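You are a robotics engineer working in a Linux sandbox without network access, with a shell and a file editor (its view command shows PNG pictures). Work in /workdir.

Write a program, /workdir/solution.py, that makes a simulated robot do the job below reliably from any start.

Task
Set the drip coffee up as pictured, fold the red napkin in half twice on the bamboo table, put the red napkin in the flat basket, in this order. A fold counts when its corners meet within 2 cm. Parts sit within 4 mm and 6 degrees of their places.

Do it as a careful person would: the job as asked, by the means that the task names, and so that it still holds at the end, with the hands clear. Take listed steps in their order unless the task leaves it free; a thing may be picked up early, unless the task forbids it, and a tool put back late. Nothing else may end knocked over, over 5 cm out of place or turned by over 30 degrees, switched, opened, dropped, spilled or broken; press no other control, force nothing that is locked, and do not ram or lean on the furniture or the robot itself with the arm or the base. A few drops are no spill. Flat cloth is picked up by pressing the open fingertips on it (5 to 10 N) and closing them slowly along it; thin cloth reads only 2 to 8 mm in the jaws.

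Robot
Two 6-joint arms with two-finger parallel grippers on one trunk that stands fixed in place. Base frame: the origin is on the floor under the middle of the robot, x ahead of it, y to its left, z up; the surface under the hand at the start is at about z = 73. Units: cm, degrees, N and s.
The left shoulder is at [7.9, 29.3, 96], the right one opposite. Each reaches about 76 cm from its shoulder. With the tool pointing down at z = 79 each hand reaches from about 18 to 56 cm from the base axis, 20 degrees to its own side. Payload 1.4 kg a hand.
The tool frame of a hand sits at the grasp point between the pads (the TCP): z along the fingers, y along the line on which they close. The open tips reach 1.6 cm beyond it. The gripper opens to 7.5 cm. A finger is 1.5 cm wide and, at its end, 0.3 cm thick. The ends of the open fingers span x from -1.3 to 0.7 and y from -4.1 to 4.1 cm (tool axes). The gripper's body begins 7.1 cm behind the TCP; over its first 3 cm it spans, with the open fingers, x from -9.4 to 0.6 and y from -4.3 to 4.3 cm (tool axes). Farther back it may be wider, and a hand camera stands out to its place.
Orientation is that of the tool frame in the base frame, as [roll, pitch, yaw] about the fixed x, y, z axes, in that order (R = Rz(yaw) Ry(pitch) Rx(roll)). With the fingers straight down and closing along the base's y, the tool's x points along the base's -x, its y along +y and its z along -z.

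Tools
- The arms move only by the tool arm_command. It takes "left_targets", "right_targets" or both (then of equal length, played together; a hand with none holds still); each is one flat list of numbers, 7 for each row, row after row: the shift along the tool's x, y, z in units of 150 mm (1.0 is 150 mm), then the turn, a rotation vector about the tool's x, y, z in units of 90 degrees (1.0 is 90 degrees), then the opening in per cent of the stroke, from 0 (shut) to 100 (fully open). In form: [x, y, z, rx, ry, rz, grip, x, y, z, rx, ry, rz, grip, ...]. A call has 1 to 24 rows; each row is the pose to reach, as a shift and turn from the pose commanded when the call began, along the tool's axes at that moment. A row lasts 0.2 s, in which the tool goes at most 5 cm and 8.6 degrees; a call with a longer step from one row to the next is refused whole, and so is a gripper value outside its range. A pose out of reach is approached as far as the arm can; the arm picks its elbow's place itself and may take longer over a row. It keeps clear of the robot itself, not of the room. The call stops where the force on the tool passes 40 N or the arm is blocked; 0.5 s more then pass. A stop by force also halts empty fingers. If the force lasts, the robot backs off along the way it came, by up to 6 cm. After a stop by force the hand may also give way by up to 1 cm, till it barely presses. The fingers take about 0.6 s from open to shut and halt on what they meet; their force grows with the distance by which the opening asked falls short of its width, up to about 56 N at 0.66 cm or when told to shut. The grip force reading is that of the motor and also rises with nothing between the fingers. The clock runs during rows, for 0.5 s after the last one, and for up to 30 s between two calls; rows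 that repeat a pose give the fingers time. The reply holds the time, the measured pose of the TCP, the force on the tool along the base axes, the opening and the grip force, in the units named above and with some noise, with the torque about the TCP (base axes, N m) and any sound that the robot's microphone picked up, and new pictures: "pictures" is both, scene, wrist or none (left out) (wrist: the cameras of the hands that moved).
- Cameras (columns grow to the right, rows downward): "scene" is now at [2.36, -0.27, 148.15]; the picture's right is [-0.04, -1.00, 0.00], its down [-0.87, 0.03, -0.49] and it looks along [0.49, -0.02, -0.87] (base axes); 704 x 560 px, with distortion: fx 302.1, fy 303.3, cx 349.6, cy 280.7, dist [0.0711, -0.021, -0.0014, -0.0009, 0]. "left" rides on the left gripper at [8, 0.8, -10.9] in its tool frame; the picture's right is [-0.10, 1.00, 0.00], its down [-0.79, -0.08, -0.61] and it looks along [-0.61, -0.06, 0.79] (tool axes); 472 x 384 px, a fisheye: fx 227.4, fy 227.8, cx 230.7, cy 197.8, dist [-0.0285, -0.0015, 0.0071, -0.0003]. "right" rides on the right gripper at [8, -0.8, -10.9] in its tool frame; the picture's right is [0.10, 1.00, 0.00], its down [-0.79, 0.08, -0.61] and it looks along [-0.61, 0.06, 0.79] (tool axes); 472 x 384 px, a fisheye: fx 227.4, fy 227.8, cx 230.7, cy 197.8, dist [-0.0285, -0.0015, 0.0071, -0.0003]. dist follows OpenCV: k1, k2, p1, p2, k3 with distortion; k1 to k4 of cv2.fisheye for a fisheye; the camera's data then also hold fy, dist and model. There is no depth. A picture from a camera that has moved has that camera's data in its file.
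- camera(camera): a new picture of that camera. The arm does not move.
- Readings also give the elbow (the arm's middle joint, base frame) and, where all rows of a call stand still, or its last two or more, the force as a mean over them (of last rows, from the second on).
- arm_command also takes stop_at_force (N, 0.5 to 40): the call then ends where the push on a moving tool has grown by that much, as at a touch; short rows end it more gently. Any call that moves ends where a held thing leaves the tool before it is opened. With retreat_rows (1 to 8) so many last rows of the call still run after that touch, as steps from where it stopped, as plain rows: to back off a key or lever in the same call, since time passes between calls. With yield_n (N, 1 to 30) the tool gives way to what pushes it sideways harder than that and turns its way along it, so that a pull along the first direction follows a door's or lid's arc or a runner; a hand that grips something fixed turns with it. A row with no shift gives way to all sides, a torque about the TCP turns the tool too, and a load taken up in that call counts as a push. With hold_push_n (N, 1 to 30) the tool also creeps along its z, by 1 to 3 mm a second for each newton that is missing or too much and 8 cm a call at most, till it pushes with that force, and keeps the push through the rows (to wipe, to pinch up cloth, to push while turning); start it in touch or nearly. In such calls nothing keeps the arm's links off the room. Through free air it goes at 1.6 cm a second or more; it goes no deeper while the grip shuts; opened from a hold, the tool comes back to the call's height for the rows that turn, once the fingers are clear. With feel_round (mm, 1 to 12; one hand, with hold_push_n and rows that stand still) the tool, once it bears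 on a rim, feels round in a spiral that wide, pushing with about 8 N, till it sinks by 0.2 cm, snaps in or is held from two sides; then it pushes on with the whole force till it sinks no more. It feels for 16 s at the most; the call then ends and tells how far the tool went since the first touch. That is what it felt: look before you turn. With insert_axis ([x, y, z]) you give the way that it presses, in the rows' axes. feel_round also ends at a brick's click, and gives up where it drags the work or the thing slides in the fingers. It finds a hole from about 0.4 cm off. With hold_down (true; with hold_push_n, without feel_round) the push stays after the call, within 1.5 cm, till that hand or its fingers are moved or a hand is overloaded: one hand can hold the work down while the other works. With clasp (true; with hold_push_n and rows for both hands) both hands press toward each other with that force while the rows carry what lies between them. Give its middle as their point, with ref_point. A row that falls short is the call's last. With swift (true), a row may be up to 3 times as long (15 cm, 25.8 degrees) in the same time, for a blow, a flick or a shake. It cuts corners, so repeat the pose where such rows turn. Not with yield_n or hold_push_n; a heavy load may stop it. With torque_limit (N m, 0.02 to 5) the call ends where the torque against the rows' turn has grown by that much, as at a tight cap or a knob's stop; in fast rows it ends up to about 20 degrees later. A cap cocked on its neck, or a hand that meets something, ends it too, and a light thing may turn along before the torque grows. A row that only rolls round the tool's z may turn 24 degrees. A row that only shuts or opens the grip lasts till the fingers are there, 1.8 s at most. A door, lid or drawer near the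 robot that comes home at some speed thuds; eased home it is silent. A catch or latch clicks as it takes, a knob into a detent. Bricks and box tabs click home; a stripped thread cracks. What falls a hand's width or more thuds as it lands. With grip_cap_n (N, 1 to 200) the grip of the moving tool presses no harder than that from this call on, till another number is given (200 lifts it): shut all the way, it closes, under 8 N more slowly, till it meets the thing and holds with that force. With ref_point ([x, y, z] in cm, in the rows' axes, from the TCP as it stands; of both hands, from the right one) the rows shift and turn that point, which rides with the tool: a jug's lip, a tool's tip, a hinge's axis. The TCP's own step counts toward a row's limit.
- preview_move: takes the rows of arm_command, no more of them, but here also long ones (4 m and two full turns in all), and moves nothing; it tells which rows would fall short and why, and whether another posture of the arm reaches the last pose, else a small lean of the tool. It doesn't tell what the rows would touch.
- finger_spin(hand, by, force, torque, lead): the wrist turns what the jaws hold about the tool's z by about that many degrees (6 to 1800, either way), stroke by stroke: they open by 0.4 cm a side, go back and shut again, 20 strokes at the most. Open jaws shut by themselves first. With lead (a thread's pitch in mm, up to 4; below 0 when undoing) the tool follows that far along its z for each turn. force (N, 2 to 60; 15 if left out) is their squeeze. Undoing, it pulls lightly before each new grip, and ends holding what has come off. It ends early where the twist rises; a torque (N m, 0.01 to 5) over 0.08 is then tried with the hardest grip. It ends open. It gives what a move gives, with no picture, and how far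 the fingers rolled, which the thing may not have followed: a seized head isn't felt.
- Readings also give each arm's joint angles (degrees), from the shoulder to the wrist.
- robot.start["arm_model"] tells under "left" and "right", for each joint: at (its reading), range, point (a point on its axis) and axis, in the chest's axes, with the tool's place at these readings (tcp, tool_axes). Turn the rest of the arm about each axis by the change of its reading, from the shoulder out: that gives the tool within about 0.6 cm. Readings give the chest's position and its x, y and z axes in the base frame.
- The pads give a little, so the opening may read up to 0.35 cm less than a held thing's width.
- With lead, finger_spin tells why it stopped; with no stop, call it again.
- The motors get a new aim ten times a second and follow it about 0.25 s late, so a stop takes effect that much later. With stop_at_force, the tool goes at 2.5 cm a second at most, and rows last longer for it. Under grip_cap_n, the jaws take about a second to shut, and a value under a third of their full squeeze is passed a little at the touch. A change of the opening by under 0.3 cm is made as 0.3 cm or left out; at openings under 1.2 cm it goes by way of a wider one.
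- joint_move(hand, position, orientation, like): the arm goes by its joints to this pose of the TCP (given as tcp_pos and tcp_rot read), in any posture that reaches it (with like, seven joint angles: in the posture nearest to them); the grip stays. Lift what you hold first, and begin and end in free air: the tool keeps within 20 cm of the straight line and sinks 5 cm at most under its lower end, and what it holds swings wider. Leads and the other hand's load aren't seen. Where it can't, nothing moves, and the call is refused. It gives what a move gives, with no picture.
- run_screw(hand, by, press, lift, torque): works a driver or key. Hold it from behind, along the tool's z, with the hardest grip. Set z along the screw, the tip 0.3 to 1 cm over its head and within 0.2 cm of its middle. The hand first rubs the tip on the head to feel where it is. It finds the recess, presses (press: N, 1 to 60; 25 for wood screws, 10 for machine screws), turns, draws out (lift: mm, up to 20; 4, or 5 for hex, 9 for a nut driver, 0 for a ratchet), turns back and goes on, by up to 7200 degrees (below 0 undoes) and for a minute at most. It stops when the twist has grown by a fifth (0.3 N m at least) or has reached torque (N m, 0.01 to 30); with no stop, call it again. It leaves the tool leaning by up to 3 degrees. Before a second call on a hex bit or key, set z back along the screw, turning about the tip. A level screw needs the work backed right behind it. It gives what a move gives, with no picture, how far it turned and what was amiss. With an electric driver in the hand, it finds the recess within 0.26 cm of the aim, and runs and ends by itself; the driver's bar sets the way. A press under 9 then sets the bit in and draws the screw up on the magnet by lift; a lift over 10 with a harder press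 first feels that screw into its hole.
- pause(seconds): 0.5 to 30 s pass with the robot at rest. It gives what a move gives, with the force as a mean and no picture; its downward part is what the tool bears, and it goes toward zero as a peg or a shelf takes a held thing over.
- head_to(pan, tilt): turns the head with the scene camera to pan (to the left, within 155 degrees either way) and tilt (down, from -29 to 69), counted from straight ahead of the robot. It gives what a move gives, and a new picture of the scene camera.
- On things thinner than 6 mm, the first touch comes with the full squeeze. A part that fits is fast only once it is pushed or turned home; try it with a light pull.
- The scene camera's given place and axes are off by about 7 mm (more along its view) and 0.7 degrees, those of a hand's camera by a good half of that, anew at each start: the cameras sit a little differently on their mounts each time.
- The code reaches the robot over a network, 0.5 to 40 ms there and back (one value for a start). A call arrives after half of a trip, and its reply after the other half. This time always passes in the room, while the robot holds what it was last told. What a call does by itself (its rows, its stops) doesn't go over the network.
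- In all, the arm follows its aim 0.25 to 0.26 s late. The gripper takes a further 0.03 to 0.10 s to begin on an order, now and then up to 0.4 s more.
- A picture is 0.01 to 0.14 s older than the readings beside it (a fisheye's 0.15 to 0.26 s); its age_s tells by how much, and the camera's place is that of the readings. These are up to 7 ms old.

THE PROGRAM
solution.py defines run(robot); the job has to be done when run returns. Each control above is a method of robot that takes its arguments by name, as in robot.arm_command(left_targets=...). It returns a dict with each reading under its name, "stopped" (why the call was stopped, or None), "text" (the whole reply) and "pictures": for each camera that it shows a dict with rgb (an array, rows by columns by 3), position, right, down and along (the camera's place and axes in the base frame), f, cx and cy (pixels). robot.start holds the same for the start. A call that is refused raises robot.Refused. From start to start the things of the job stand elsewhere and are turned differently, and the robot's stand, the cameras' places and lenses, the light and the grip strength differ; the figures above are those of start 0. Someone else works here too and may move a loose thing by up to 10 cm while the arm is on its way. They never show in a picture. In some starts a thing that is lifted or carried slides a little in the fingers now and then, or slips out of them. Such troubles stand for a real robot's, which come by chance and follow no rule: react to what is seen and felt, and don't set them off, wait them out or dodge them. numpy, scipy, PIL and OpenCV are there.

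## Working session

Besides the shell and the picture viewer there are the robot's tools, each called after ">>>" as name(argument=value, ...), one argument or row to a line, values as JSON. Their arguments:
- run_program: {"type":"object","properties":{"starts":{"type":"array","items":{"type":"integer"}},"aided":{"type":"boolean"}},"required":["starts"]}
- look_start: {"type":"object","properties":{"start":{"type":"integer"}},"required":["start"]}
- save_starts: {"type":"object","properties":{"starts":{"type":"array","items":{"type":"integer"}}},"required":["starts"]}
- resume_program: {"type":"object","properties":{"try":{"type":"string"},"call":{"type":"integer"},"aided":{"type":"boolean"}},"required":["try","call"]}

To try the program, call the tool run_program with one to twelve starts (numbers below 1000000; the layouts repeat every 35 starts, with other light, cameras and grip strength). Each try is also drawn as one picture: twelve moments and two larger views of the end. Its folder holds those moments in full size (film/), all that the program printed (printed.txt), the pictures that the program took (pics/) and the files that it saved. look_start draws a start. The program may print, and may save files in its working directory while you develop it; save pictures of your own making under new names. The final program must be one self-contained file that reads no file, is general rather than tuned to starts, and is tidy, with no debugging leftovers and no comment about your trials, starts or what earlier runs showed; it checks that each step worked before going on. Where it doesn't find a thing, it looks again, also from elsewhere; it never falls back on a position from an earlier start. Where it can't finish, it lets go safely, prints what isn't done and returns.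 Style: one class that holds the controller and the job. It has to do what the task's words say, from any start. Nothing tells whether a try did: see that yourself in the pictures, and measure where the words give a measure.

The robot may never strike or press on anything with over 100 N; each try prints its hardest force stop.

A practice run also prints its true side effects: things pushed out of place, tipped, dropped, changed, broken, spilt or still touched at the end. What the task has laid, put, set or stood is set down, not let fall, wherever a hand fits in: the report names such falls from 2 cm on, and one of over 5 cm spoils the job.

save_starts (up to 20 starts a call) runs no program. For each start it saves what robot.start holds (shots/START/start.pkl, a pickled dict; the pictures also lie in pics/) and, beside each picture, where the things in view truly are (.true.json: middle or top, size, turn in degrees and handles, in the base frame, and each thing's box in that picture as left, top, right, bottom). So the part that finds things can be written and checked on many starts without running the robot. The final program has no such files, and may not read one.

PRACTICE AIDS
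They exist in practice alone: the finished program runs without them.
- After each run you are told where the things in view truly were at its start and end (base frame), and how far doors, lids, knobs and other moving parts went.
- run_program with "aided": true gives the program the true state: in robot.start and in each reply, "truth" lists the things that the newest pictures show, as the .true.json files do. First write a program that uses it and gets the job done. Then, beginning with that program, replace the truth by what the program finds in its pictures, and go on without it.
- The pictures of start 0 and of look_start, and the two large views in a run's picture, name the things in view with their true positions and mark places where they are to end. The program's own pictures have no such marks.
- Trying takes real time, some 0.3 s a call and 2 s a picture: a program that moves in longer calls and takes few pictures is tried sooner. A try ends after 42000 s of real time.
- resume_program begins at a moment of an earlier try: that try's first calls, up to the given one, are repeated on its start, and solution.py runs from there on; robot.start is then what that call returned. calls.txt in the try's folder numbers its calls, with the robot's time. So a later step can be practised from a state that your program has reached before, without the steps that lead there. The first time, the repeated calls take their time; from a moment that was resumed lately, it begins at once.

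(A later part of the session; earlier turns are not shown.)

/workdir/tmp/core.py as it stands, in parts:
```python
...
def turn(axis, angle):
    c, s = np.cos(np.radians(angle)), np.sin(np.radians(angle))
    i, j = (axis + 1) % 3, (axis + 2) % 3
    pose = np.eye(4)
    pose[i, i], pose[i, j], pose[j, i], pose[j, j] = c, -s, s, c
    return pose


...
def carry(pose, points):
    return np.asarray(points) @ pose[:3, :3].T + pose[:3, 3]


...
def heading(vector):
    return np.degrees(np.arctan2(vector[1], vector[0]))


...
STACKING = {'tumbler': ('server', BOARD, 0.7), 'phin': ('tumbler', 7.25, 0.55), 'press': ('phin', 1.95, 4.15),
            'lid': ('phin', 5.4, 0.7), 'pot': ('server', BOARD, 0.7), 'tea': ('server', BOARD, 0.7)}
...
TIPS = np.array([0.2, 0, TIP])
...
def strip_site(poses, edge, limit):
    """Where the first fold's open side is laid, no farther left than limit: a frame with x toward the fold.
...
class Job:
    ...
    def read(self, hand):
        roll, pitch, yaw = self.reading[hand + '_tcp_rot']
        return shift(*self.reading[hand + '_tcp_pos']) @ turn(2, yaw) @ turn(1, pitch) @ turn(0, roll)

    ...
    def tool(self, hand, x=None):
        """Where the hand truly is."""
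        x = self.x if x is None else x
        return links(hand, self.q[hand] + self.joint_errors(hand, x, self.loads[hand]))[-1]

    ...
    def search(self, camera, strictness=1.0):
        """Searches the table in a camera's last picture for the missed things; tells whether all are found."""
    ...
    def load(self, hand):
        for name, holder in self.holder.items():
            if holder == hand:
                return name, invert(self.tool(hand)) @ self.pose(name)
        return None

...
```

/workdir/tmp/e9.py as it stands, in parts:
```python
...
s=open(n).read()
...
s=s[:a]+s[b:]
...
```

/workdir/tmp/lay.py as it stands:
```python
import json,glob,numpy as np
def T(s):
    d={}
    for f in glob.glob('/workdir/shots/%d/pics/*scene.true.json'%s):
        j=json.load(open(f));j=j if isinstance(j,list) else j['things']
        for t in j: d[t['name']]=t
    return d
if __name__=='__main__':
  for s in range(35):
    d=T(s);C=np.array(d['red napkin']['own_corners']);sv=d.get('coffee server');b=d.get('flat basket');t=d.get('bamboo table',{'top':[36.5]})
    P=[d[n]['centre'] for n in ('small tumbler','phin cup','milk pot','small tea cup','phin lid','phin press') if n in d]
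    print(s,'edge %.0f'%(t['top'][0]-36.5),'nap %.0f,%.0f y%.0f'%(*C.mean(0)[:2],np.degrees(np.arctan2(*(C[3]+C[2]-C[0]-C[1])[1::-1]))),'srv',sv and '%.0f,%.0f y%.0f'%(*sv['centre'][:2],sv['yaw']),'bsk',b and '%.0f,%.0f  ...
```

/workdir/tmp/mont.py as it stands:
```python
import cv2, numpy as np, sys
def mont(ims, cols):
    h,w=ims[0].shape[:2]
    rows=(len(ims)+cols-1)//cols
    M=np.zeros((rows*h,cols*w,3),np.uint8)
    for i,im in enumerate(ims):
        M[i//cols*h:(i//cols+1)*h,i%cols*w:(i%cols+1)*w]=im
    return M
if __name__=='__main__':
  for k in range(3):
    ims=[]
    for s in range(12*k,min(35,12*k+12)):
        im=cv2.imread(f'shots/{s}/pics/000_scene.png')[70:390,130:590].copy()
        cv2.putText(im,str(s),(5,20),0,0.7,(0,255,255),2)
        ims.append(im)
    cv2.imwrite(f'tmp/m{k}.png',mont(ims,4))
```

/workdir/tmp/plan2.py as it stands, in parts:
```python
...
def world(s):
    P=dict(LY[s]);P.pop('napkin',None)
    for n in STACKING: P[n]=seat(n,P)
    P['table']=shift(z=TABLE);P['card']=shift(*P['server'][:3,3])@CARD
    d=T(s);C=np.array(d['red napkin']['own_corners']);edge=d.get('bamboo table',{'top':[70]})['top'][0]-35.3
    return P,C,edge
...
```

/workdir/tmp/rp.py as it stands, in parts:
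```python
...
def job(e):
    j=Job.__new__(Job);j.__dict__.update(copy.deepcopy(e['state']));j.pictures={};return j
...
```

```bash
cd /workdir/tmp && cat sm.py && python3 sm.py 036 F1 opn smo F2 pin END | cut -c1-260; which gcc cc g++ clang
```

```text
# sm.py RUN [tags]: per start, offsets (along, out, z) in the packet's own frame: 0-3, 1-2, 2-3
from rp import *
for d in sorted(glob.glob('/workdir/runs/'+sys.argv[1]+'*')):
    L=load(d.split('/')[-1]);o=open(d+'/out.txt').read();k=d.split('start')[-1];print(k,o.split('\n')[0][:90],[l[3:50] for l in o.split('\n') if l[:2]=='>>'][:8],o.split('\n')[-4][14:70] if 'Traceback' in o else '')
    S={};last=None
    for e in L:
        t=e['state']['truth'].get('red napkin');w=e['where'].split('>');w[0]={'draw_into_basket':'stow'}.get(w[0],w[0])
        if not t or t['lies_open']>.9: continue
        if 'survey' in w:
            if last: S[{'first_fold':'F1','second_fold':'F2','stow':'END'}[last]]=e
            last=None
        elif w[0] in('first_fold','second_fold','stow'): last=w[0]
        if 'survey' in w: pass
        elif w[0].startswith('second') and w[-1]=='smooth' and e['cam']=='left': S.setdefault('opn',e)
        elif w[0].startswith('second') and 'smooth' in w and w[-1]=='rise' and e['cam']=='left': S.setdefault('smo',e)
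        elif w[0]=='stow' and w[-1]=='rise': S['pin']=e
    for tag,e in S.items():
        if len(sys.argv)>2 and tag not in sys.argv[2:]: continue
        t=e['state']['truth']['red napkin'];C=np.array(t['own_corners']);f=lambda v:'%4.1f,%4.1f,%4.1f'%tuple(v@R)
        a=heading(C[3]-C[2]) if tag=='F1' else heading((C[3]+C[0])/2-t['centre'])-45;R=turn(2,a)[:3,:3]
        print('   %-3s#%d a%3.0f 0-3 %s | 1-2 %s'%(tag,e['i'],a,f(C[0]-C[3]),f(C[1]-C[2])),'' if tag=='F1' else '| 2-3 %s MAX %.1f xy %.1f'%(f(C[2]-C[3]),norm(C[:,None]-C,axis=2).max(),norm(C[:,None,:2]-C[:,:2],axis=2).max()))
700 None ['the napkin does not lie in the basket', 'the napkin does not lie in the basket', 'the napkin does not lie in the basket', 'the napkin does not lie in the basket', 'the napkin does not lie in the basket', 'the napkin does not lie in the basket', 'Not
   F1 #119 a 11 0-3  0.8,-1.7, 0.5 | 1-2  1.5,-1.1, 0.4 
   opn#146 a 21 0-3  0.3, 0.2, 0.1 | 1-2  1.8, 0.4,-0.5 | 2-3  0.2,-0.6, 0.5 MAX 2.0 xy 2.0
   smo#149 a 22 0-3  0.4, 0.2, 0.1 | 1-2  1.4, 0.2,-0.3 | 2-3  0.7,-0.4, 0.3 MAX 2.1 xy 2.1
   F2 #156 a 31 0-3  0.4, 0.2, 0.1 | 1-2  1.3, 0.0,-0.4 | 2-3  0.8,-0.1, 0.4 MAX 2.1 xy 2.1
   pin#163 a 59 0-3  0.3, 0.2, 0.0 | 1-2 -0.0, 1.4,-0.2 | 2-3  2.9,-3.1, 0.2 MAX 4.3 xy 4.3
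   END#170 a 64 0-3 -0.2,-0.5, 0.2 | 1-2  0.7,-0.1, 0.0 | 2-3 -8.2,-17.2, 0.7 MAX 19.1 xy 19.1
703 None ['the press slipped out of the fingers', 'the press slipped out of the fingers', 'the napkin does not lie in the basket', 'the napkin does not lie in the basket', 'the napkin does not lie in the basket', 'the napkin does not lie in the basket', 'the n
   F1 #112 a  9 0-3  0.3,-0.5, 0.1 | 1-2  1.5, 0.3, 0.0 
   opn#139 a 24 0-3 -0.7, 2.2, 0.0 | 1-2  2.2, 1.2, 0.2 | 2-3 -6.9, 0.6, 1.5 MAX 7.1 xy 6.9
   smo#142 a 28 0-3 -0.8, 2.1, 0.0 | 1-2 10.1,-1.1,-0.9 | 2-3 -7.0, 0.5, 1.3 MAX 10.2 xy 10.1
   F2 #149 a 30 0-3 -0.7, 2.2, 0.0 | 1-2  9.7,-0.2,-1.9 | 2-3 -6.4, 0.1, 2.2 MAX 9.8 xy 9.7
   pin#156 a 55 0-3 -0.5, 2.2, 0.0 | 1-2  1.7, 2.3,-2.1 | 2-3  2.3,-2.6, 2.1 MAX 5.9 xy 5.5
   END#163 a 65 0-3  2.1,-1.2,-0.6 | 1-2  3.0,-0.0,-1.2 | 2-3 -9.1,-18.2, 1.0 MAX 20.4 xy 20.3
705 None ['Done.'] 
   F1 #140 a  7 0-3  0.0,-0.8, 0.7 | 1-2  1.1,-0.7, 0.1 
   opn#167 a 12 0-3  0.9,-0.1, 0.0 | 1-2  1.4, 0.9,-1.5 | 2-3 -1.3, 0.4, 1.5 MAX 2.7 xy 2.2
   smo#170 a 13 0-3  0.9, 0.2, 0.0 | 1-2  0.1, 1.2,-0.2 | 2-3  0.2, 0.4, 0.2 MAX 1.6 xy 1.6
   F2 #177 a 22 0-3  0.9, 0.3, 0.0 | 1-2  0.1, 1.3,-0.2 | 2-3  0.2, 0.5, 0.2 MAX 1.7 xy 1.7
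   pin#184 a 30 0-3  1.0,-0.0, 0.0 | 1-2 -0.3, 1.3,-0.2 | 2-3  0.6, 0.0, 0.2 MAX 1.5 xy 1.5
   END#191 a 14 0-3  1.3,-0.6, 0.0 | 1-2 -0.6, 1.4, 0.1 | 2-3  1.3,-0.5, 0.1 MAX 1.6 xy 1.6
708 None ['the pot does not go into its place', 'Done.'] 
   F1 #199 a  7 0-3  0.7,-1.5, 0.3 | 1-2  1.5,-0.3, 0.2 
   opn#226 a 14 0-3  1.0,-0.6, 0.0 | 1-2  7.1, 2.2,-2.9 | 2-3 -5.8,-2.1, 3.1 MAX 8.0 xy 7.4
   smo#229 a 15 0-3  1.0,-0.5, 0.0 | 1-2  7.6, 2.2,-1.2 | 2-3 -6.2,-1.9, 1.2 MAX 8.0 xy 7.9
   F2 #236 a 21 0-3  1.1,-0.3, 0.0 | 1-2  0.1, 1.9,-1.4 | 2-3  1.3,-1.4, 1.4 MAX 2.4 xy 1.9
   pin#243 a 38 0-3  1.0,-0.4, 0.0 | 1-2 -1.0, 3.9, 0.1 | 2-3  2.3,-3.6, 0.0 MAX 4.2 xy 4.2
   END#250 a 13 0-3  1.9,-2.4,-0.6 | 1-2 -1.6, 4.5,-0.2 | 2-3  3.7,-5.9,-0.2 MAX 6.9 xy 6.9
718 None ['the tumbler slipped out of the fingers', 'the arm did not get to where it was sent', 'the arm did not get to where it was sent', 'the arm did not get to where it was sent', 'the arm did not get to where it was sent', 'the arm did not get to where it
   F1 #729 a 10 0-3  0.8,-1.3, 0.3 | 1-2  1.4,-0.7, 0.1 
   opn#756 a  6 0-3  0.9, 0.1, 0.1 | 1-2  2.9, 0.8,-1.2 | 2-3 -3.4,-0.3, 2.4 MAX 4.9 xy 4.4
   smo#759 a  7 0-3  0.8, 0.3, 0.0 | 1-2  0.7, 0.2,-0.9 | 2-3 -1.2, 0.4, 1.2 MAX 2.3 xy 2.0
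   F2 #766 a 13 0-3  0.9, 0.3, 0.0 | 1-2  0.8,-0.1,-0.8 | 2-3 -1.2, 0.8, 1.1 MAX 2.4 xy 2.1
   pin#773 a 28 0-3  1.1,-0.0, 0.0 | 1-2 -0.5, 0.9,-0.6 | 2-3  0.6,-0.6, 1.0 MAX 1.3 xy 1.1
   END#780 a 11 0-3  2.9,-2.6,-0.4 | 1-2 -0.9, 1.1,-0.4 | 2-3  2.8,-3.0, 0.3 MAX 4.1 xy 4.1
723 None ['the tea is not between the fingers', 'the tea is not between the fingers', 'Done.'] 
   F1 #210 a  6 0-3  0.6,-0.7, 0.6 | 1-2  1.5,-0.3, 0.4 
   opn#237 a 19 0-3  0.4, 1.0, 0.0 | 1-2  5.5, 1.4,-1.8 | 2-3 -4.1, 0.2, 2.3 MAX 6.0 xy 5.7
   smo#240 a 21 0-3  0.5, 1.0, 0.0 | 1-2  0.1, 3.0,-0.3 | 2-3  1.5,-1.2, 0.9 MAX 3.0 xy 3.0
   F2 #247 a 22 0-3  0.5, 1.1, 0.0 | 1-2 -0.1, 2.3,-0.3 | 2-3  1.6,-0.3, 0.9 MAX 2.5 xy 2.5
   pin#254 a 22 0-3  0.5, 1.1, 0.0 | 1-2 -0.5, 2.6,-0.5 | 2-3  1.8,-0.1, 1.1 MAX 2.9 xy 2.8
   END#261 a  9 0-3  1.6,-0.7, 0.0 | 1-2 -0.3, 2.9,-0.6 | 2-3  3.5,-2.3, 1.2 MAX 4.3 xy 4.2
724 None ['the server has been moved', 'the server has been moved', 'the server has been moved', 'the server has been moved', 'the server has been moved', 'the server has been moved', 'Done.'] 
   F1 #128 a  8 0-3  0.0,-0.4, 1.0 | 1-2  1.1,-0.0, 0.3 
   opn#155 a  7 0-3  0.0, 1.0, 0.0 | 1-2 -0.2, 1.7, 0.3 | 2-3 -0.8, 0.1, 0.9 MAX 2.4 xy 2.1
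   smo#158 a 10 0-3 -0.1, 1.3, 0.0 | 1-2 -0.5, 1.4, 0.7 | 2-3 -0.3, 0.8, 0.3 MAX 2.5 xy 2.3
   F2 #165 a 12 0-3 -0.1, 1.6, 0.0 | 1-2 -0.4, 1.2, 0.6 | 2-3 -0.6, 1.5, 0.2 MAX 3.0 xy 2.9
   pin#172 a 16 0-3 -0.1, 1.5, 0.0 | 1-2 -0.7, 1.2, 0.7 | 2-3 -0.7, 1.1, 0.2 MAX 2.9 xy 2.8
   END#179 a  3 0-3  0.1, 1.5, 0.0 | 1-2 -0.5, 1.0, 0.6 | 2-3 -0.8, 1.5, 0.3 MAX 3.0 xy 2.9
727 None ['the phin slipped out of the fingers', 'the phin slipped out of the fingers', 'Done.'] 
   F1 #120 a  3 0-3  0.8,-0.9, 0.2 | 1-2  1.4,-0.8, 0.1 
   opn#147 a  5 0-3  0.9,-0.3, 0.0 | 1-2  1.5,-0.0,-1.2 | 2-3 -1.1, 0.3, 1.5 MAX 2.5 xy 2.0
   smo#150 a  6 0-3  0.9,-0.3, 0.0 | 1-2  0.7,-0.1,-0.5 | 2-3 -0.3, 0.5, 0.8 MAX 1.7 xy 1.5
   F2 #157 a 11 0-3  0.9,-0.3, 0.0 | 1-2  0.6,-0.2,-0.6 | 2-3 -0.3, 0.8, 0.9 MAX 1.8 xy 1.5
   pin#164 a 15 0-3  0.9,-0.2, 0.0 | 1-2  0.5, 1.2,-0.5 | 2-3  0.1,-0.9, 0.9 MAX 1.4 xy 1.3
   END#171 a 10 0-3  1.0,-1.6,-0.1 | 1-2 -0.2, 0.9,-0.3 | 2-3  1.2,-2.4, 0.6 MAX 2.7 xy 2.6which: no gcc in (/usr/local/sbin:/usr/local/bin:/usr/sbin:/usr/bin:/sbin:/bin)
which: no cc in (/usr/local/sbin:/usr/local/bin:/usr/sbin:/usr/bin:/sbin:/bin)
which: no g++ in (/usr/local/sbin:/usr/local/bin:/usr/sbin:/usr/bin:/sbin:/bin)
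which: no clang in (/usr/local/sbin:/usr/local/bin:/usr/sbin:/usr/bin:/sbin:/bin)
```

```bash
cd /workdir/tmp && cat g1.py && cat mock.py && python3 g1.py 036 724 | cut -c1-200
```

```text
# g1.py RUN: course of (0-3) and (1-2) 'out' offsets in fold 2, by the strip's direction
from rp import *
for d in sorted(glob.glob('/workdir/runs/'+sys.argv[1]+'*')):
    L=[e for e in load(d.split('/')[-1]) if e['where'].startswith('second')];rows=[];R=None
    for e in L:
        C=np.array(e['state']['truth']['red napkin']['own_corners'])
        if R is None: R=turn(2,heading(C[3]-C[2]))[:3,:3];C0=C
        rows.append((e['cam'][0]+e['where'].split('>')[-1][:3],*((C[0]-C[3])@R)[1:],*((C[1]-C[2])@R)[1:2],*((C[3]-C0[3])@R)[:2]))
    if d.endswith(sys.argv[2]): print('      ',' '.join('%4s'%r[0] for r in rows))
    for k,n in ((1,'03y'),(2,'03z'),(3,'12y'),(4,'3x'),(5,'3y')): print(d[-3:]+n.ljust(3),' '.join('%4.0f'%(10*r[k]) for r in rows))
# kinematic dry run of the napkin steps on layouts: worst joint leeway, hand-hand room, clearance
import sys,traceback
from plan2 import *
import core,re
src=open('/workdir/tmp/x2.py').read();V=eval(re.search(r'^V=(.*)$',src,re.M)[1]);core.V=V
def rpy(T):
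    R=T[:3,:3];return [np.degrees(np.arctan2(R[2,1],R[2,2])),np.degrees(-np.arcsin(R[2,0])),np.degrees(np.arctan2(R[1,0],R[0,0]))]
class Fake:
    Refused=KeyError
    def __init__(s,P):
        s.P=P;s.T={h:tool_pose([22,-41*SIDE[h],100],-20*SIDE[h]) for h in SIDE};s.g={h:7.5 for h in SIDE};s.t=0;s.w={};s.start=s.rep();s.n=0
    def rep(s):
        r={'stopped':None,'text':'','clock':s.t,'pictures':{h:dict(position=[0,0,0],right=[1,0,0],down=[0,1,0],along=[0,0,1]) for h in (*SIDE,'scene')}}
        for h in SIDE: r.update({h+'_tcp_pos':s.T[h][:3,3],h+'_tcp_rot':rpy(s.T[h]),h+'_finger_gap':max(s.g[h],.2),h+'_joint angles':[0]*7,h+'_force':[0,0,0],h+'_moment':[0,0,0]})
        return r
    def arm_command(s,left_targets=None,right_targets=None,**o):
        R={h:np.reshape(t,(-1,7)) for h,t in (('left',left_targets),('right',right_targets)) if t};T0=dict(s.T);s.n+=1
        w='>'.join(f.name for f in traceback.extract_stack() if f.name in Job.__dict__ and f.name not in('play','glide','go'))
        for i in range(len(next(iter(R.values())))):
            s.t+=.2
            for h,r in R.items():
                T=T0[h]@twist(r[i,:6]*np.repeat([15,90],3));d=untwist(invert(s.T[h])@T)
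                if 'hold_push_n' not in o: assert norm(d[:3])<5 and norm(d[3:])<8.6,(w,d)
                if 'hold_push_n' in o: T=T@shift(z=max(carry(T,TIPS)[2]-73.1,0)/-T[2,2])
                s.T[h]=T;s.g[h]=r[i,6]*.075
                m=s.w.setdefault(w.split('>')[0],{})
                for k,v in ((h[0]+'lee',leeway(h,T)),(h[0]+'clr',clearance([T],s.g[h],s.P,('table','basket'))),('room',room_between(s.T))):
                    if v<m.get(k,(99,))[0]: m[k]=(v,w.split('>',1)[-1])
        return s.rep()
    def joint_move(s,**k): return s.rep()
    def head_to(s,**k): return s.rep()
class M(Job):
    def observe(s,*a): return set(FOUND)
    def spot_corner(s,h,f,*a): return np.zeros(3)
    def lever(s,*a): return 0
    def find_napkin(s,yaw=0):
        s.survey();s.k=getattr(s,'k',-1)+1
        if s.k==0: return
        F=s.last[0];B=carry(F,[7,15,0])[0]-max(V['far'],s.edge+18)
        C=carry(F,[[0,15,0],[0,-15,0],[15,-15,0],[15,15,0]] if s.k==1 else [[0,15-B,0],[0,-B,0],[15,-B,0],[15,15-B,0]])
        if 0:
            x,y,_=C.mean(0);C=carry(flat_frame([max(min(x,s.pose('server')[0,3]-19),s.edge+11),min(y,7)],-5),CORNERS/2)
        s.corners=cloth_corners(C,yaw)[0]
    def fit_open_napkin(s): s.put('napkin',flat_frame(s.corners.mean(0),0),[0]*6);s.last=strip_site(s.poses(),s.edge,s.corners[:,1].max()),0
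    def pressed(s,f,*a): pass
    def open_toward(s,hands,*a): s.note_=getattr(s,'note_','')+' '+str([s.tilts[h].round() for h in hands]).replace(' ','').replace('.','');Job.open_toward(s,hands,*a)
def dry(k,steps=('first_fold','second_fold','draw_into_basket'),v=False):
    P,C,edge=world(k);f=Fake(P);j=M(f);j.x[:]=0;j.missed=set();j.corners=C;j.edge=edge
    for n in FOUND: j.put(n,P[n],[0]*6)
    j.fixtures['card']=P['card'];out=''
    for st in steps:
        try: j.find_napkin(20*(st[0]=='d'));getattr(j,st)()
        except Exception: traceback.print_exc();break
        out+=' | '+st[:3]+' '+' '.join('%s %.1f %s'%(k,*x) for k,x in f.w[st].items() if x[0]<(2 if 'lee' in k else .3))
        if v and st[0]=='f': out+=' at %s th%.0f'%(j.last[0][:2,3],heading(j.last[0][:2,1]))
    print(k,'t%.0f n%d'%(f.t,f.n),out,j.note_.replace('array',''),flush=True)
if __name__=='__main__':
    for a in sys.argv[1:]:
        if '=' in a: exec('V[%r]=%s'%tuple(a.split('=',1)))
        else: dry(int(a),v=True)
70003y  -17  -17  -17  -17   -5   -5   -5   -5   -5   -5   -5   -5   -4   -4   -3   -3   -4   -4    1    1    2    2    2    2    2    3    3    2    3    2    2    2    4    5    4    4
70003z    5    5    5    5    4    4    4    4    4    4    4    4    4    4    4    4    4    4    1    1    0    1    1    1    1    1    1    0    0    1    1    1    1    1    1    1
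70012y  -11  -11  -11   -1  -10  -10    2    2    2    2    2    2   -3   -3   -5   -5   -5   -5   -5   -5   -5   -6   -5   -6    4    7    7    7    7    5    5    5    6    7    6    5
7003x     0    0    0    0   -7   -6   -7   -7   -7   -7   -9   -9 -116 -116 -116 -116 -116 -116 -116 -116 -116 -116 -116 -116 -116 -116 -116 -116 -118 -118 -118 -118 -119 -131 -129 -129
7003y     0    0    0    0    3    3    3    3    3    3   -0   -0   23   23   23   23   23   23   23   23   23   23   23   23   23   23   23   23   20   21   21   21   26   57   53   53
70303y   -5   -5   -5   -4   -4   10   11   11   11   11   11   12   14   14   14   14   14   14   17   17   18   19   19   19   19   19   19   19   17   17   17   17   18   18   18   18
70303z    1    1    1    1    1    0    0    0    0    0    0    0    0    0    0    0    0    0    0    0    0    0    0    0    0    0    0    0    0    0    0    0    0    0    0    0
70312y    3    3    3    5    5    5    7    7    7    7    7    7    6    6    5    5    6    6    5    5    6    5    6    5    8   17   17   20   24   23   23   23   26   37   33   33
7033x     0    0    0    0   -3   -3   -4   -4   -4   -3   -4   -8 -163 -163 -163 -163 -163 -163 -159 -159 -160 -160 -160 -160 -160 -160 -160 -160 -166 -166 -166 -166 -167 -165 -165 -165
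7033y     0    0    0    0    2    2    3    3    3    2    2    0    9    9    9    9    9    9    9    9   10   10   10   10   10   10   10   10    8    9    9    9   12   24   24   24
70503y   -8   -8   -8   -8   -9   -8   -7   -7   -7   -7   -7   -7   -6   -6   -5   -5   -5   -5   -2   -2   -2   -1   -1   -1   -0   -0   -0    1    2    3    3    3    4    5    5    5
70503z    7    7    7    7    8    6    5    5    5    5    5    5    2    2    2    2    2    2    1    1    1    1    1    1    1    0    0    0    0    0    0    0    0    0    0    0
70512y   -7   -7   -7    3    5    5    6    6    6    6    6    6    6    6    5    5    6    6    6    6    6    6    5    6    8   10   10   10   12   12   12   12   12   12   12   12
7053x     0    0    0    0   -6   -8   -8   -8   -8   -8   -7   -8 -156 -156 -156 -156 -156 -156 -155 -155 -155 -155 -155 -155 -155 -155 -155 -154 -156 -156 -156 -156 -158 -169 -166 -166
7053y     0    0    0    0    4    4    4    4    4    4    2    2   27   27   27   27   27   27   27   27   27   27   27   27   27   27   27   27   24   24   24   24   33   70   65   65
70803y  -15  -15  -15  -15  -15  -15  -15  -15  -15  -15  -15  -15  -13  -13  -14  -14  -14  -14   -6   -6   -6   -6   -6   -6   -5   -4   -4   -4   -3   -3   -3   -3   -2   -0   -0   -0
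70803z    3    3    3    3    2    2    2    2    2    2    2    2    2    2    2    2    2    2    0    0    0    0    0    0    0    0    0    0    0    0    0    0    0    0    0    0
70812y   -3   -3   -3   -1    3    4    2    3    3    3    3    3    3    3    3    3    3    3    3    3    3    4    3    3   12   28   29   37   34   32   32   32   33   14   18   19
7083x     0    0    0    0   -5   -6   -7   -7   -7   -8   -9   -9  -92  -92  -92  -92  -92  -92  -92  -92  -92  -92  -92  -92  -92  -92  -92  -92  -96  -96  -96  -96  -97 -100 -100 -100
7083y     0    0    0    0    4    4    4    4    4    4    0    0   15   15   16   16   16   16   16   16   16   16   16   16   16   16   16   16   13   13   13   13   15   32   32   32
71803y  -13  -13  -13  -13  -12   -5   -4   -4   -4   -4   -5   -5   -5   -5   -4   -4   -4   -4   -1   -1   -1   -1   -1   -1    0    0    0    0    2    3    3    3    3    5    4    4
71803z    3    3    3    3    3    2    2    2    2    2    2    2    2    2    2    2    2    2    1    1    1    1    1    1    1    1    1    0    0    0    0    0    0    0    0    0
71812y   -7   -7   -7    3    0    1   11   11   11   11   10   10    7    7    4    4    4    4    5    5    5    5    4    4    6    6    6    6    2    2    2    2   -0    1    1   -0
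7183x     0    0    0    0   -4   -5   -5   -5   -5   -5   -5   -5 -162 -162 -162 -162 -161 -161 -153 -153 -152 -151 -151 -151 -151 -151 -151 -151 -153 -153 -153 -153 -153 -154 -154 -154
7183y     0    0    0    0    2    2    2    2    2    2   -0   -0    1    1    1    1    1    1   -1   -1   -1    0    0    0   -1   -1   -1   -1   -3   -3   -3   -3    1   50   45   45
72303y   -7   -7   -7   -7   -5    1    2    2    2    2    2    3    4    4    4    4    4    4    5    5    5    9    9   10   11   11   11   11   12   11   11   11   11   12   12   12
72303z    6    6    6    6    3    2    1    1    1    1    1    1    1    1    1    1    1    1    0    0    0    0    0    0    0    0    0    0    0    0    0    0    0    0    0    0
72312y   -3   -3   -3    7    4    5    8    8    8    8    7    7    7    7    6    6    7    7    6    6    6    6    6    6    9   26   26   28   29   29   29   29   26   21   22   22
7233x     0    0    0    0   -7   -7   -7   -7   -7   -7   -8  -11 -162 -162 -162 -162 -162 -162 -158 -158 -159 -159 -159 -159 -159 -159 -159 -157 -161 -161 -161 -161 -162 -163 -163 -163
7233y     0    0    0    0    4    4    5    5    5    5    4    2   17   17   17   17   17   17   18   18   18   18   18   18   18   18   18   17   14   15   15   15   18   33   32   32
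       ltra lpin lpin lpre lpin lris rtra rpin rpin rpre rpin rris llea rlea llea rlea llea rlea llea rlea rlea rope rlea llea lope llea lsmo lstr lstr lris llea rsmo rstr rstr rris rlea
72403y   -4   -4   -4   -4   -2    4    4    4    4    4    6    6    6    6    6    6    6    6    5    5    5    5    5    6    9   10   10   10   12   13   13   13   12   16   15   15
72403z   10   10   10   10    5    3    3    3    3    3    3    3    3    3    3    3    3    3    3    3    3    3    3    3    2    0    0    0    0    0    0    0    0    0    0    0
72412y   -0   -0   -0    8   22   21   18   18   18   18   18   18   19   19   21   21   21   21   20   20   20   20   20   21   20   17   17   16   15   14   14   14   13   12   12   12
7243x     0    0    0    0   -5   -5   -6   -6   -6   -6   -6   -6 -155 -155 -155 -155 -155 -155 -153 -153 -153 -153 -153 -153 -153 -153 -153 -153 -157 -158 -158 -158 -158 -158 -159 -159
7243y     0    0    0    0    3    2    3    3    3    3   -2   -2    8    8    8    8    8    8    9    9    9    9    9    9    9    9    9    9    6    6    6    6   13   30   29   29
72703y   -9   -9   -9   -9   -8   -8   -8   -8   -8   -9   -9   -9   -8   -8   -8   -8   -8   -8   -5   -5   -6   -6   -6   -5   -3   -2   -2   -2   -2   -2   -2   -2   -2   -1   -1   -1
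72703z    2    2    2    2    1    1    1    1    1    1    1    1    1    1    1    1    1    1    1    1    1    1    1    1    0    0    0    0    0    0    0    0    0    0    0    0
72712y   -8   -8   -8    2    2    3    9    9    9    9   10   10    7    7    4    4    4    4    3    3    4    4    4    3   -3    0    0    1    1   -0   -0   -0   -0   -0   -1   -1
7273x     0    0    0    0   -2   -2   -2   -2   -2   -2   -3   -3 -178 -178 -178 -178 -178 -178 -176 -176 -176 -176 -176 -175 -174 -174 -174 -174 -176 -177 -177 -177 -177 -179 -179 -179
7273y     0    0    0    0    1    1   -1   -1   -1   -1   -6   -6   10   10   10   10   10   10    9    9   10   10   10    9    9    9    9    9    6    7    7    7   10   25   25   25
```

```bash
cd /workdir/tmp && cat plan2.py | head -30; cat > lay2.py <<'E'
from plan2 import *
import core,re
src=open('/workdir/tmp/x2.py').read();V=eval(re.search(r'^V=(.*)$',src,re.M)[1]);core.V=V
import pickle
Ls=pickle.load(open('layouts.pkl','rb'))
for k in range(35):
    P,C,edge=world(k);s=strip_site(P,edge,C[:,1].max())
    f=lambda p:'%2.0f,%3.0f'%tuple(p[:2])
    print(k,'e%.0f'%edge,'nap',f(C.mean(0)),'site',f(s[:3,3]),'%.0f'%(heading(s[:2,0])+90),'srv',f(P['server'][:3,3]),'bsk',f(P['basket'][:3,3]),'%.0f'%((heading(P['basket'][:2,0])+45)%90-45),'|',' '.join(f(Ls[k][n][:3,3]) for n in STACKING) if isinstance(Ls[k],dict) else '')
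E
python3 lay2.py
```

```text
import sys,pickle,time;sys.path.insert(0,'/workdir/tmp')
from core import *
from lay import T
np.set_printoptions(precision=0,suppress=True,linewidth=200)
LY=pickle.load(open('/workdir/tmp/layouts.pkl','rb'))
def world(s):
    P=dict(LY[s]);P.pop('napkin',None)
    for n in STACKING: P[n]=seat(n,P)
    P['table']=shift(z=TABLE);P['card']=shift(*P['server'][:3,3])@CARD
    d=T(s);C=np.array(d['red napkin']['own_corners']);edge=d.get('bamboo table',{'top':[70]})['top'][0]-35.3
    return P,C,edge
if __name__=='__main__':
  for s in map(int,sys.argv[1:]):
    P,C,edge=world(s);H=side_frame(C[0],C[1]);t0=time.time()
    print('layout',s,'edge',edge,'near',C[:2,:2].ravel())
    for hand in SIDE:
        for f in (1,-1):
            r=[ease(corner_aims(H,x,z,27,{hand:f}),P,level=[hand]*(z==0))[1:] for x,z in ((1.5,0),(8,31))]
            print('  pinch1',hand,f,[(t[hand],round(c,1)) for t,c in r])
    for th in (0,20,40):
        S=flat_frame([0,0],th-90);pts=np.array([[x,y,0] for x in (0,9,19) for y in (-15,-7,0,7,15)])
        S=shift(max(edge+2,26)-carry(S,pts)[:,0].min(),-10)@S
        while distance(np.column_stack([carry(S,pts),0*pts[:,0]]),'server',P['server'])<2.5 or S[1,3]<P['server'][1,3]+10: S=shift(y=1)@S
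        out=[];g=None
        for x,z in ((-3,31),(18,11),(2,1)):
            _,g,c=ease(corner_aims(S,x,z,27,{'left':1,'right':1}),P,g);out.append((g['left'],g['right'],round(c,1)))
        print(' th',th,S[:2,3],*out)
        E=S@shift(7.2,-15)@turn(2,90)
        for fl,fr in itertools.product((1,-1),(1,-1)):
            out=[];g=None
0 e25 nap 46, 20 site 43, 24 10 srv 55, -6 bsk 44,-31 -1 | 39,  1 32,-10 30,  3 43, -8 32,-18 43,-16
1 e30 nap 52, 12 site 48, 15 10 srv 62,-20 bsk 48,-43 -1 | 44,-10 39,-20 34, -7 48,-19 39,-28 49,-28
2 e30 nap 46, 22 site 48, 24 10 srv 61, -5 bsk 45,-33 -9 | 44,  1 38, -9 36,  2 46, -9 36,-16 44,-16
3 e30 nap 50, 18 site 48, 15 10 srv 62,-14 bsk 54,-38 -2 | 47, -6 37,-13 38, -3 48,-14 37,-22 47,-22
4 e30 nap 51, 22 site 48, 23 10 srv 67, -5 bsk 46,-33 5 | 50,  1 36, -9 36,  2 45, -9 38,-18 52,-17
5 e35 nap 58, 13 site 53, 13 10 srv 70,-15 bsk 54,-43 0 | 55,-12 43,-18 45, -9 54,-19 44,-27 58,-27
6 e25 nap 45,  8 site 43, 10 10 srv 56,-23 bsk 43,-47 5 | 38,-14 31,-24 30,-13 42,-24 34,-32 42,-32
7 e20 nap 37,  7 site 41, 10 10 srv 52,-24 bsk 36,-48 -1 | 38,-15 29,-24 27,-12 38,-24 26,-32 36,-33
8 e20 nap 42, 16 site 41, 13 10 srv 51,-16 bsk 38,-38 -3 | 38, -4 27,-18 29, -7 38,-13 22,-29 36,-22
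9 e35 nap 53,  7 site 53, 13 10 srv 64,-24 bsk 54,-48 -4 | 50,-14 43,-24 40,-13 52,-22 40,-34 51,-32
10 e30 nap 48, 23 site 48, 23 10 srv 66, -6 bsk 46,-33 -2 | 49,  2 38, -9 36,  1 48, -9 39,-18 48,-18
11 e25 nap 42, 23 site 43, 22 10 srv 56, -7 bsk 42,-33 2 | 40,  2 33, -9 29, -1 43, -6 32,-18 42,-17
12 e30 nap 48, 12 site 48, 15 10 srv 61,-18 bsk 46,-42 0 | 44,-10 39,-19 32,-11 48,-19 34,-28 43,-27
13 e30 nap 50, 26 site 48, 25 10 srv 58, -5 bsk 50,-29 0 | 45,  7 35, -4 37,  6 45, -2 36,-15 46,-11
14 e30 nap 51, 18 site 48, 15 10 srv 60,-14 bsk 51,-38 -3 | 48, -6 37,-14 40, -4 48,-14 33,-24 48,-23
15 e30 nap 48, 21 site 48, 25 10 srv 60, -4 bsk 55,-33 2 | 46,  2 39,-11 36,  1 48,-10 34,-20 48,-18
16 e35 nap 55,  8 site 53, 13 10 srv 66,-25 bsk 54,-48 7 | 52,-15 41,-23 42,-13 53,-24 42,-33 50,-31
17 e35 nap 55, 11 site 53, 13 10 srv 66,-22 bsk 51,-43 4 | 53,-11 44,-19 45,-10 54,-20 42,-28 49,-27
18 e35 nap 58, 22 site 53, 19 10 srv 67,-10 bsk 52,-33 2 | 52, -0 42,-10 40,  1 52,-11 40,-18 53,-18
19 e25 nap 46, 17 site 43, 14 10 srv 62,-14 bsk 41,-37 0 | 40, -4 33,-13 32, -2 42,-13 31,-22 42,-23
20 e25 nap 42, 21 site 43, 20 10 srv 54, -9 bsk 38,-33 -1 | 43,  0 33, -9 33, -0 43, -8 30,-16 41,-16
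21 e30 nap 47, 12 site 48, 15 10 srv 60,-15 bsk 48,-42 5 | 47,-10 38,-18 36, -9 48,-19 37,-26 44,-27
22 e35 nap 58, 22 site 53, 21 10 srv 65, -8 bsk 54,-33 -2 | 49, -1 42, -9 39, -0 53, -9 45,-17 52,-17
23 e30 nap 48,  7 site 48, 15 10 srv 64,-24 bsk 51,-47 3 | 50,-15 39,-22 35,-14 50,-24 35,-34 44,-32
24 e35 nap 56, 11 site 53, 13 10 srv 67,-19 bsk 58,-43 3 | 50,-10 42,-23 41, -7 52,-20 43,-32 52,-27
25 e35 nap 57, 18 site 53, 19 10 srv 65,-11 bsk 52,-38 7 | 47, -4 41,-14 38, -6 52,-14 43,-22 53,-21
26 e25 nap 41, 12 site 43, 11 10 srv 55,-18 bsk 44,-43 2 | 39,-10 33,-19 31, -8 43,-19 29,-35 34,-27
27 e35 nap 55, 11 site 53, 13 10 srv 66,-21 bsk 55,-42 2 | 52,-10 43,-19 42, -7 54,-18 41,-28 49,-27
28 e30 nap 53, 28 site 48, 27 10 srv 62, -2 bsk 60,-28 8 | 49,  5 36, -4 34,  7 46, -4 37,-15 45,-12
29 e20 nap 37, 13 site 41, 12 10 srv 50,-18 bsk 39,-43 1 | 37, -9 28,-20 25, -7 38,-18 27,-28 35,-28
30 e35 nap 55, 17 site 53, 14 10 srv 66,-15 bsk 53,-37 -2 | 50, -5 41,-13 40, -1 50,-14 45,-21 38,-30
31 e35 nap 56, 12 site 53, 13 10 srv 68,-16 bsk 52,-42 -2 | 54, -9 44,-18 45,-10 56,-19 44,-27 55,-27
32 e30 nap 47, 18 site 48, 16 10 srv 63,-13 bsk 46,-37 0 | 42, -2 38,-13 34, -3 48,-14 37,-23 44,-22
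33 e25 nap 48, 12 site 43, 10 10 srv 61,-22 bsk 41,-43 5 | 40, -9 33,-23 31, -9 48,-18 27,-33 42,-28
34 e30 nap 50, 16 site 48, 16 10 srv 60,-13 bsk 46,-38 -4 | 45, -4 38,-14 36, -4 48,-14 32,-22 49,-22
```

```bash
cd /workdir/tmp && cat rp.py | head -30; cat g4.py; python3 g4.py second 036 | cut -c1-170; cat f9.py
```

```text
import pickle,cv2,numpy as np,sys,glob,copy
sys.path.insert(0,'/workdir/tmp')
import core as c
from core import *
from mont import mont
from shapefit import drawfit,NM
np.set_printoptions(precision=2,suppress=True,linewidth=170)
def load(run):
    L=[];f=open(glob.glob('/workdir/runs/'+run+'/log.pkl')[0],'rb')
    while True:
        try: L.append(pickle.load(f))
        except Exception: break
    return L
def pic(e): return dict(e['pic'],rgb=cv2.imdecode(e['png'],1))
def job(e):
    j=Job.__new__(Job);j.__dict__.update(copy.deepcopy(e['state']));j.pictures={};return j
def show(j,cam,sc=2,names=None):
    p=j.pictures[cam];P={n:j.pose(n) for n in j.anchor}
    return drawfit(p,p['rgb'],j.eye(cam),P,sc,names)
def crop(j,cam,name,im,sc,half=110,z=3):
    u=project(j.pictures[cam],carry(invert(j.eye(cam))@j.pose(name),[0,0,z]))
    x,y=int(u[0]*sc),int(u[1]*sc);h=int(half*sc)
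    im=cv2.copyMakeBorder(im,h,h,h,h,0);return im[max(y,0):max(y,0)+2*h,max(x,0):max(x,0)+2*h]
if __name__=='__main__':
    L=load(sys.argv[1]);name=sys.argv[2];ims=[];sc=float(sys.argv[3]);half=int(sys.argv[4])
    for a in sys.argv[5:]:
        raw=a.endswith('r');e=L[int(a.rstrip('r'))];j=job(e);j.observe(e['cam'],pic(e))
        im=show(j,e['cam'],sc,['basket'] if raw else None)
        if raw: im=cv2.resize(pic(e)['rgb'][...,::-1],None,fx=sc,fy=sc,interpolation=cv2.INTER_CUBIC)
        if name!='all': im=crop(j,e['cam'],name,im,sc,half)
# g4.py RUNs: every pinch: how far the hand went along the closing way, gap, levelling
from rp import *
import re
which=sys.argv[1]
for run in sys.argv[2:]:
  for d in sorted(glob.glob('/workdir/runs/'+run+'*')):
    L=load(d.split('/')[-1]);txt=open(d+'/out.txt').read();tc=lambda e:np.array(e['state']['truth']['red napkin']['own_corners'])
    for k,e in enumerate(L):
        if not(e['where'].startswith(tuple(which.split(','))) and e['where'].endswith('pressed')): continue
        h=e['cam'];n=[x for x in L[k+1:] if x['cam']==h];j0,j1=job(e),job(n[0]);T0,T1=j0.tool(h),j1.tool(h)
        w=T0[:3,1]*np.sign(T0[:3,1]@(np.array(e['state']['truth']['red napkin']['centre'])-T0[:3,3]))
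        lv=lambda j:'%5.1f'%(j.lever(h,w));ro=lambda T:np.degrees(T[2,1])*np.sign(T[:3,1]@w)
        dC=tc(n[1])-tc(e)
        print(d[-3:],h[0],'lever',lv(j0),'F%.0f>%.0f'%(j0.reading[h+'_force'][2],j1.reading[h+'_force'][2]),'went %.1f'%((carry(T1,TIPS)-carry(T0,TIPS))@w),'roll %.1f>%.1f'%(ro(T0),ro(T1)),'z %.2f'%(carry(T1,TIPS)[2]-carry(T0,TIPS)[2]),'gap',job(n[1]).reading[h+'_finger_gap'],'corners 3,0,1,2 went',(dC@w)[[3,0,1,2]].round(1))
700 l lever   0.0 F9>9 went 2.2 roll 1.1>5.9 z 0.00 gap 0.19 corners 3,0,1,2 went [-0.7 -1.1  1.3  3.1]
700 r lever  -1.1 F6>5 went 3.1 roll 1.6>7.8 z 0.05 gap 0.22 corners 3,0,1,2 went [-0.2 -0.2  0.   0.1]
703 l lever   1.7 F10>9 went 2.4 roll 1.0>6.0 z 0.04 gap 0.17 corners 3,0,1,2 went [-0.3 -0.6  1.2  2.7]
703 r lever   0.5 F7>8 went 2.4 roll 1.2>6.1 z 0.01 gap 0.25 corners 3,0,1,2 went [-0.5 -0.5  0.   0.1]
705 l lever   1.0 F9>7 went 2.6 roll 0.5>6.0 z -0.02 gap 0.2 corners 3,0,1,2 went [-0.8 -0.5  1.6  2.6]
705 r lever  -0.7 F7>9 went 2.8 roll 1.4>6.9 z 0.05 gap 0.22 corners 3,0,1,2 went [-0.  -0.   0.1  0.1]
708 l lever   0.6 F10>9 went 2.3 roll 1.5>6.2 z 0.02 gap 0.2 corners 3,0,1,2 went [-0.5 -0.3  1.2  2.7]
708 r lever  -0.0 F9>8 went 2.6 roll 1.4>6.7 z 0.03 gap 0.24 corners 3,0,1,2 went [-0.2 -0.3  0.   0. ]
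718 l lever   1.5 F9>9 went 2.5 roll 1.7>6.8 z 0.03 gap 0.23 corners 3,0,1,2 went [-0.5 -0.6  1.4  3. ]
718 r lever  -2.6 F6>8 went 2.5 roll 1.2>6.5 z -0.09 gap 0.29 corners 3,0,1,2 went [0.  0.  0.1 0.1]
723 l lever  -1.2 F7>10 went 2.5 roll 2.0>7.3 z -0.00 gap 0.19 corners 3,0,1,2 went [-0.7 -0.6  1.5  3.1]
723 r lever  -0.4 F9>9 went 1.9 roll 0.8>5.3 z 0.04 gap 0.24 corners 3,0,1,2 went [-0.4 -0.3  0.3  0.3]
724 l lever   1.7 F8>10 went 2.7 roll 1.4>7.1 z 0.05 gap 0.21 corners 3,0,1,2 went [-0.5 -0.5  1.3  2.7]
724 r lever   1.2 F8>8 went 3.0 roll 0.8>7.0 z -0.01 gap 0.21 corners 3,0,1,2 went [-0.1 -0.1  0.   0. ]
727 l lever   1.6 F10>8 went 3.0 roll -0.3>5.7 z -0.03 gap 0.22 corners 3,0,1,2 went [-0.2 -0.1  1.7  2.2]
727 r lever   0.2 F7>6 went 2.6 roll 1.3>6.8 z -0.01 gap 0.22 corners 3,0,1,2 went [-0.1 -0.3  0.1  0.1]
# f9.py cam runs : left wrist pictures round the release of fold 2
from rp import *
cam=sys.argv[1];ims=[];offs=[int(v) for v in sys.argv[2].split(',')]
for run in sys.argv[3:]:
    L=[e for e in load(run.replace('_','_start')) if e['where'].startswith('second') and e['cam'][0]==cam]
    k=[i for i,e in enumerate(L) if e['state']['gap'][e['cam']]>1 and i>6][0]
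    for i in offs:
        e=L[min(k+i,len(L)-1)];im=pic(e)['rgb'][...,::-1][70:250,105:365][::-1,::-1].copy()
        im=np.clip(im*(170/np.quantile(im,.8)),0,255).astype('u1')
        cv2.putText(im,'%s:%d %s'%(run[4:],e['i'],e['where'].split('>')[-1][:6]),(3,14),0,.5,(0,0,255),1);ims.append(im)
cv2.imwrite('/workdir/tmp/a.png',mont(ims,len(offs)))
```

```bash
cd /workdir/tmp && cat > g7.py <<'E'
# g7.py RUNs: corners 1, 2 from the left fingertips (forward, up) in fold 2: after the pinch, last hold, after opening
from rp import *
for run in sys.argv[1:]:
  for d in sorted(glob.glob('/workdir/runs/'+run+'*')):
    L=[e for e in load(d.split('/')[-1]) if e['where'].startswith('second') and e['cam']=='left']
    if len(L)<12: continue
    tc=lambda e:np.array(e['state']['truth']['red napkin']['own_corners'])
    C=tc(L[0]);R=turn(2,heading(C[3]-C[2]))[:3,:3]
    r=[i for i,e in enumerate(L) if e['where'].endswith('rise')][0];k=[i for i,e in enumerate(L) if e['state']['gap']['left']>1 and i>r]
    if not k: continue
    k=k[0];out='%s %s u12 %.1f gap %.2f'%(run,d[-3:],((C[1]-C[2])@R)[0],L[r]['state']['reading']['left_finger_gap'])
    for i in (r,k-1):
        T=carry(job(L[i]).tool('left'),TIPS);X=(tc(L[i])-T)@R
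        out+=' | tip z%.1f c2 %4.1f,%4.1f,%4.1f c1-2 %4.1f,%4.1f,%4.1f'%(T[2]-73,*X[2],*(X[1]-X[2]))
    X=(tc(L[k])-tc(L[k-1]))@R;Y=(tc(L[k+1])-tc(L[k-1]))@R;out+=' | open: c2 %4.1f,%4.1f then %4.1f,%4.1f c1 %4.1f'%(*X[2,::2],*Y[2,::2],Y[1,0])
    print(out)
E
python3 g7.py 034 035 036
```

```text
034 612 u12 1.3 gap 0.17 | tip z1.0 c2  0.0, 1.1, 0.1 c1-2 -0.2,-2.0, 1.3 | tip z5.2 c2 -0.1, 0.9, 0.1 c1-2 -0.0,-1.8, 1.6 | open: c2  3.0,-3.0 then  3.0,-3.0 c1  4.9
034 616 u12 1.8 gap 0.20 | tip z1.3 c2  0.3,-0.7, 1.2 c1-2 -0.6,-2.4,-0.9 | tip z2.8 c2  0.2,-1.0, 1.1 c1-2 -0.4,-2.6, 0.1 | open: c2 -1.1,-0.5 then -1.1,-0.5 c1  5.9
034 621 u12 1.7 gap 0.17 | tip z1.7 c2  0.3, 1.1, 0.1 c1-2 -0.1,-0.5, 1.3 | tip z5.1 c2  0.3, 0.5, 0.1 c1-2 -0.0,-0.3, 1.3 | open: c2  3.8,-4.8 then  3.8,-4.8 c1  4.5
034 628 u12 0.7 gap 0.39 | tip z1.9 c2  0.8, 1.0,-0.1 c1-2 -0.1,-0.8, 1.4 | tip z3.6 c2  0.8, 0.5,-0.2 c1-2  0.1,-0.6, 1.7 | open: c2  0.6,-1.9 then  0.6,-1.9 c1  2.9
034 631 u12 1.3 gap 0.22 | tip z1.5 c2  0.1, 1.0,-0.0 c1-2 -0.1,-0.3, 1.7 | tip z3.6 c2  0.0, 0.9,-0.1 c1-2  0.1,-0.0, 1.7 | open: c2  2.6,-0.7 then  2.6,-0.7 c1  4.5
034 636 u12 3.1 gap 0.14 | tip z1.6 c2 -1.3, 0.5, 0.8 c1-2 -0.1, 1.4,-2.2 | tip z5.2 c2 -1.4, 0.3, 0.5 c1-2 -3.4,-9.3,-5.5 | open: c2  4.2,-4.5 then  4.2,-4.5 c1 -0.1
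034 639 u12 0.2 gap 0.20 | tip z0.9 c2  0.3, 0.9, 0.2 c1-2  0.1,-2.1, 0.2 | tip z3.7 c2  0.1, 1.1, 0.1 c1-2  0.1,-2.0, 0.5 | open: c2  2.2,-1.2 then  2.4,-1.5 c1  5.3
034 642 u12 0.3 gap 0.23 | tip z1.7 c2  0.1, 2.0,-0.1 c1-2 -0.3,-1.5, 2.8 | tip z3.6 c2 -0.2, 2.1,-0.2 c1-2  0.0,-0.9, 2.9 | open: c2 -0.1,-2.0 then  2.5,-0.8 c1  6.1
035 666 u12 0.8 gap 0.38 | tip z1.6 c2  0.3, 1.4,-0.2 c1-2 -0.1,-0.8, 0.2 | tip z6.6 c2  0.2, 1.0,-0.5 c1-2 -0.1,-0.8, 0.5 | open: c2  1.8,-4.4 then  1.8,-4.4 c1  3.1
035 668 u12 1.0 gap 0.16 | tip z1.3 c2  0.5, 1.6, 0.1 c1-2 -0.1, 0.6, 1.2 | tip z6.5 c2  0.3, 1.6, 0.2 c1-2 -0.0, 0.8, 1.1 | open: c2 -4.1,-5.8 then -4.1,-5.8 c1 -1.7
035 671 u12 1.2 gap 0.19 | tip z2.0 c2 -0.9, 0.5, 0.8 c1-2 -0.0,-0.1, 0.3 | tip z6.5 c2 -0.8, 1.0, 0.7 c1-2  0.1,-0.1, 0.2 | open: c2  7.1,-6.7 then  7.1,-6.7 c1  7.7
035 672 u12 0.3 gap 0.20 | tip z1.5 c2  0.6, 0.4, 0.0 c1-2 -0.1,-1.5, 0.8 | tip z5.1 c2  0.5, 1.1,-0.1 c1-2  0.1,-1.3, 1.0 | open: c2 -1.9,-4.8 then -1.9,-4.8 c1  5.2
035 674 u12 1.3 gap 0.18 | tip z0.8 c2  0.6, 1.8, 0.1 c1-2 -0.0,-2.0, 0.8 | tip z6.7 c2  0.5, 1.8, 0.1 c1-2  0.0,-1.9, 1.2 | open: c2  3.5,-6.0 then  3.5,-6.0 c1  5.0
035 675 u12 1.2 gap 0.19 | tip z1.7 c2  0.9, 0.5, 1.2 c1-2  0.0,-1.0, 0.3 | tip z5.1 c2  0.9,-0.1, 1.2 c1-2  0.0,-1.0, 0.5 | open: c2  2.7,-4.7 then  2.7,-4.7 c1  3.2
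036 700 u12 1.5 gap 0.19 | tip z2.5 c2  0.5, 3.0,-0.1 c1-2 -0.2,-1.0, 1.9 | tip z1.8 c2  0.3, 2.1,-0.2 c1-2 -0.0,-0.6, 2.2 | open: c2  2.2, 0.6 then  2.9,-1.0 c1  4.6
036 703 u12 1.5 gap 0.17 | tip z1.2 c2  0.3, 1.2, 1.3 c1-2 -0.0, 0.5, 0.6 | tip z1.6 c2  0.3, 1.5, 1.3 c1-2  0.1, 0.5, 0.4 | open: c2 -1.3,-0.5 then -3.0,-1.3 c1 -1.3
036 705 u12 1.1 gap 0.20 | tip z0.8 c2  0.4,-0.3, 1.2 c1-2  0.1, 0.5, 0.3 | tip z1.8 c2  0.1, 0.1, 1.0 c1-2  0.1, 0.6, 0.3 | open: c2 -0.5,-1.0 then  1.3,-1.2 c1  2.6
036 708 u12 1.5 gap 0.20 | tip z1.9 c2 -0.5, 0.4, 1.2 c1-2  0.1, 0.4, 0.0 | tip z1.8 c2 -0.5, 0.1, 1.1 c1-2  0.0, 0.3,-0.1 | open: c2 -0.1, 1.0 then -2.6, 0.6 c1  3.8
036 718 u12 1.4 gap 0.23 | tip z1.4 c2  0.0, 1.5, 0.0 c1-2 -0.1, 0.1, 1.9 | tip z1.6 c2  0.2, 1.4,-0.2 c1-2  0.1, 0.4, 1.9 | open: c2  0.2, 1.1 then  0.2, 1.1 c1  3.1
036 723 u12 1.5 gap 0.19 | tip z1.5 c2  0.2, 0.8, 0.5 c1-2 -0.0, 0.5, 0.6 | tip z1.6 c2  0.7, 0.4, 0.7 c1-2  0.1, 0.6, 0.4 | open: c2  0.3, 0.0 then -0.8, 0.1 c1  4.3
036 724 u12 1.1 gap 0.21 | tip z0.8 c2 -0.9,-0.4, 1.2 c1-2 -0.2, 2.1, 0.0 | tip z1.9 c2 -0.9,-0.3, 1.1 c1-2 -0.2, 2.1,-0.4 | open: c2 -0.1,-0.7 then  2.6,-2.0 c1  2.7
036 727 u12 1.4 gap 0.22 | tip z0.8 c2  0.8, 0.7,-0.2 c1-2  0.8, 0.3, 1.6 | tip z1.9 c2 -0.1, 1.6,-0.7 c1-2  1.0, 0.3, 1.5 | open: c2  1.3, 1.1 then  2.5, 0.4 c1  3.0
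```

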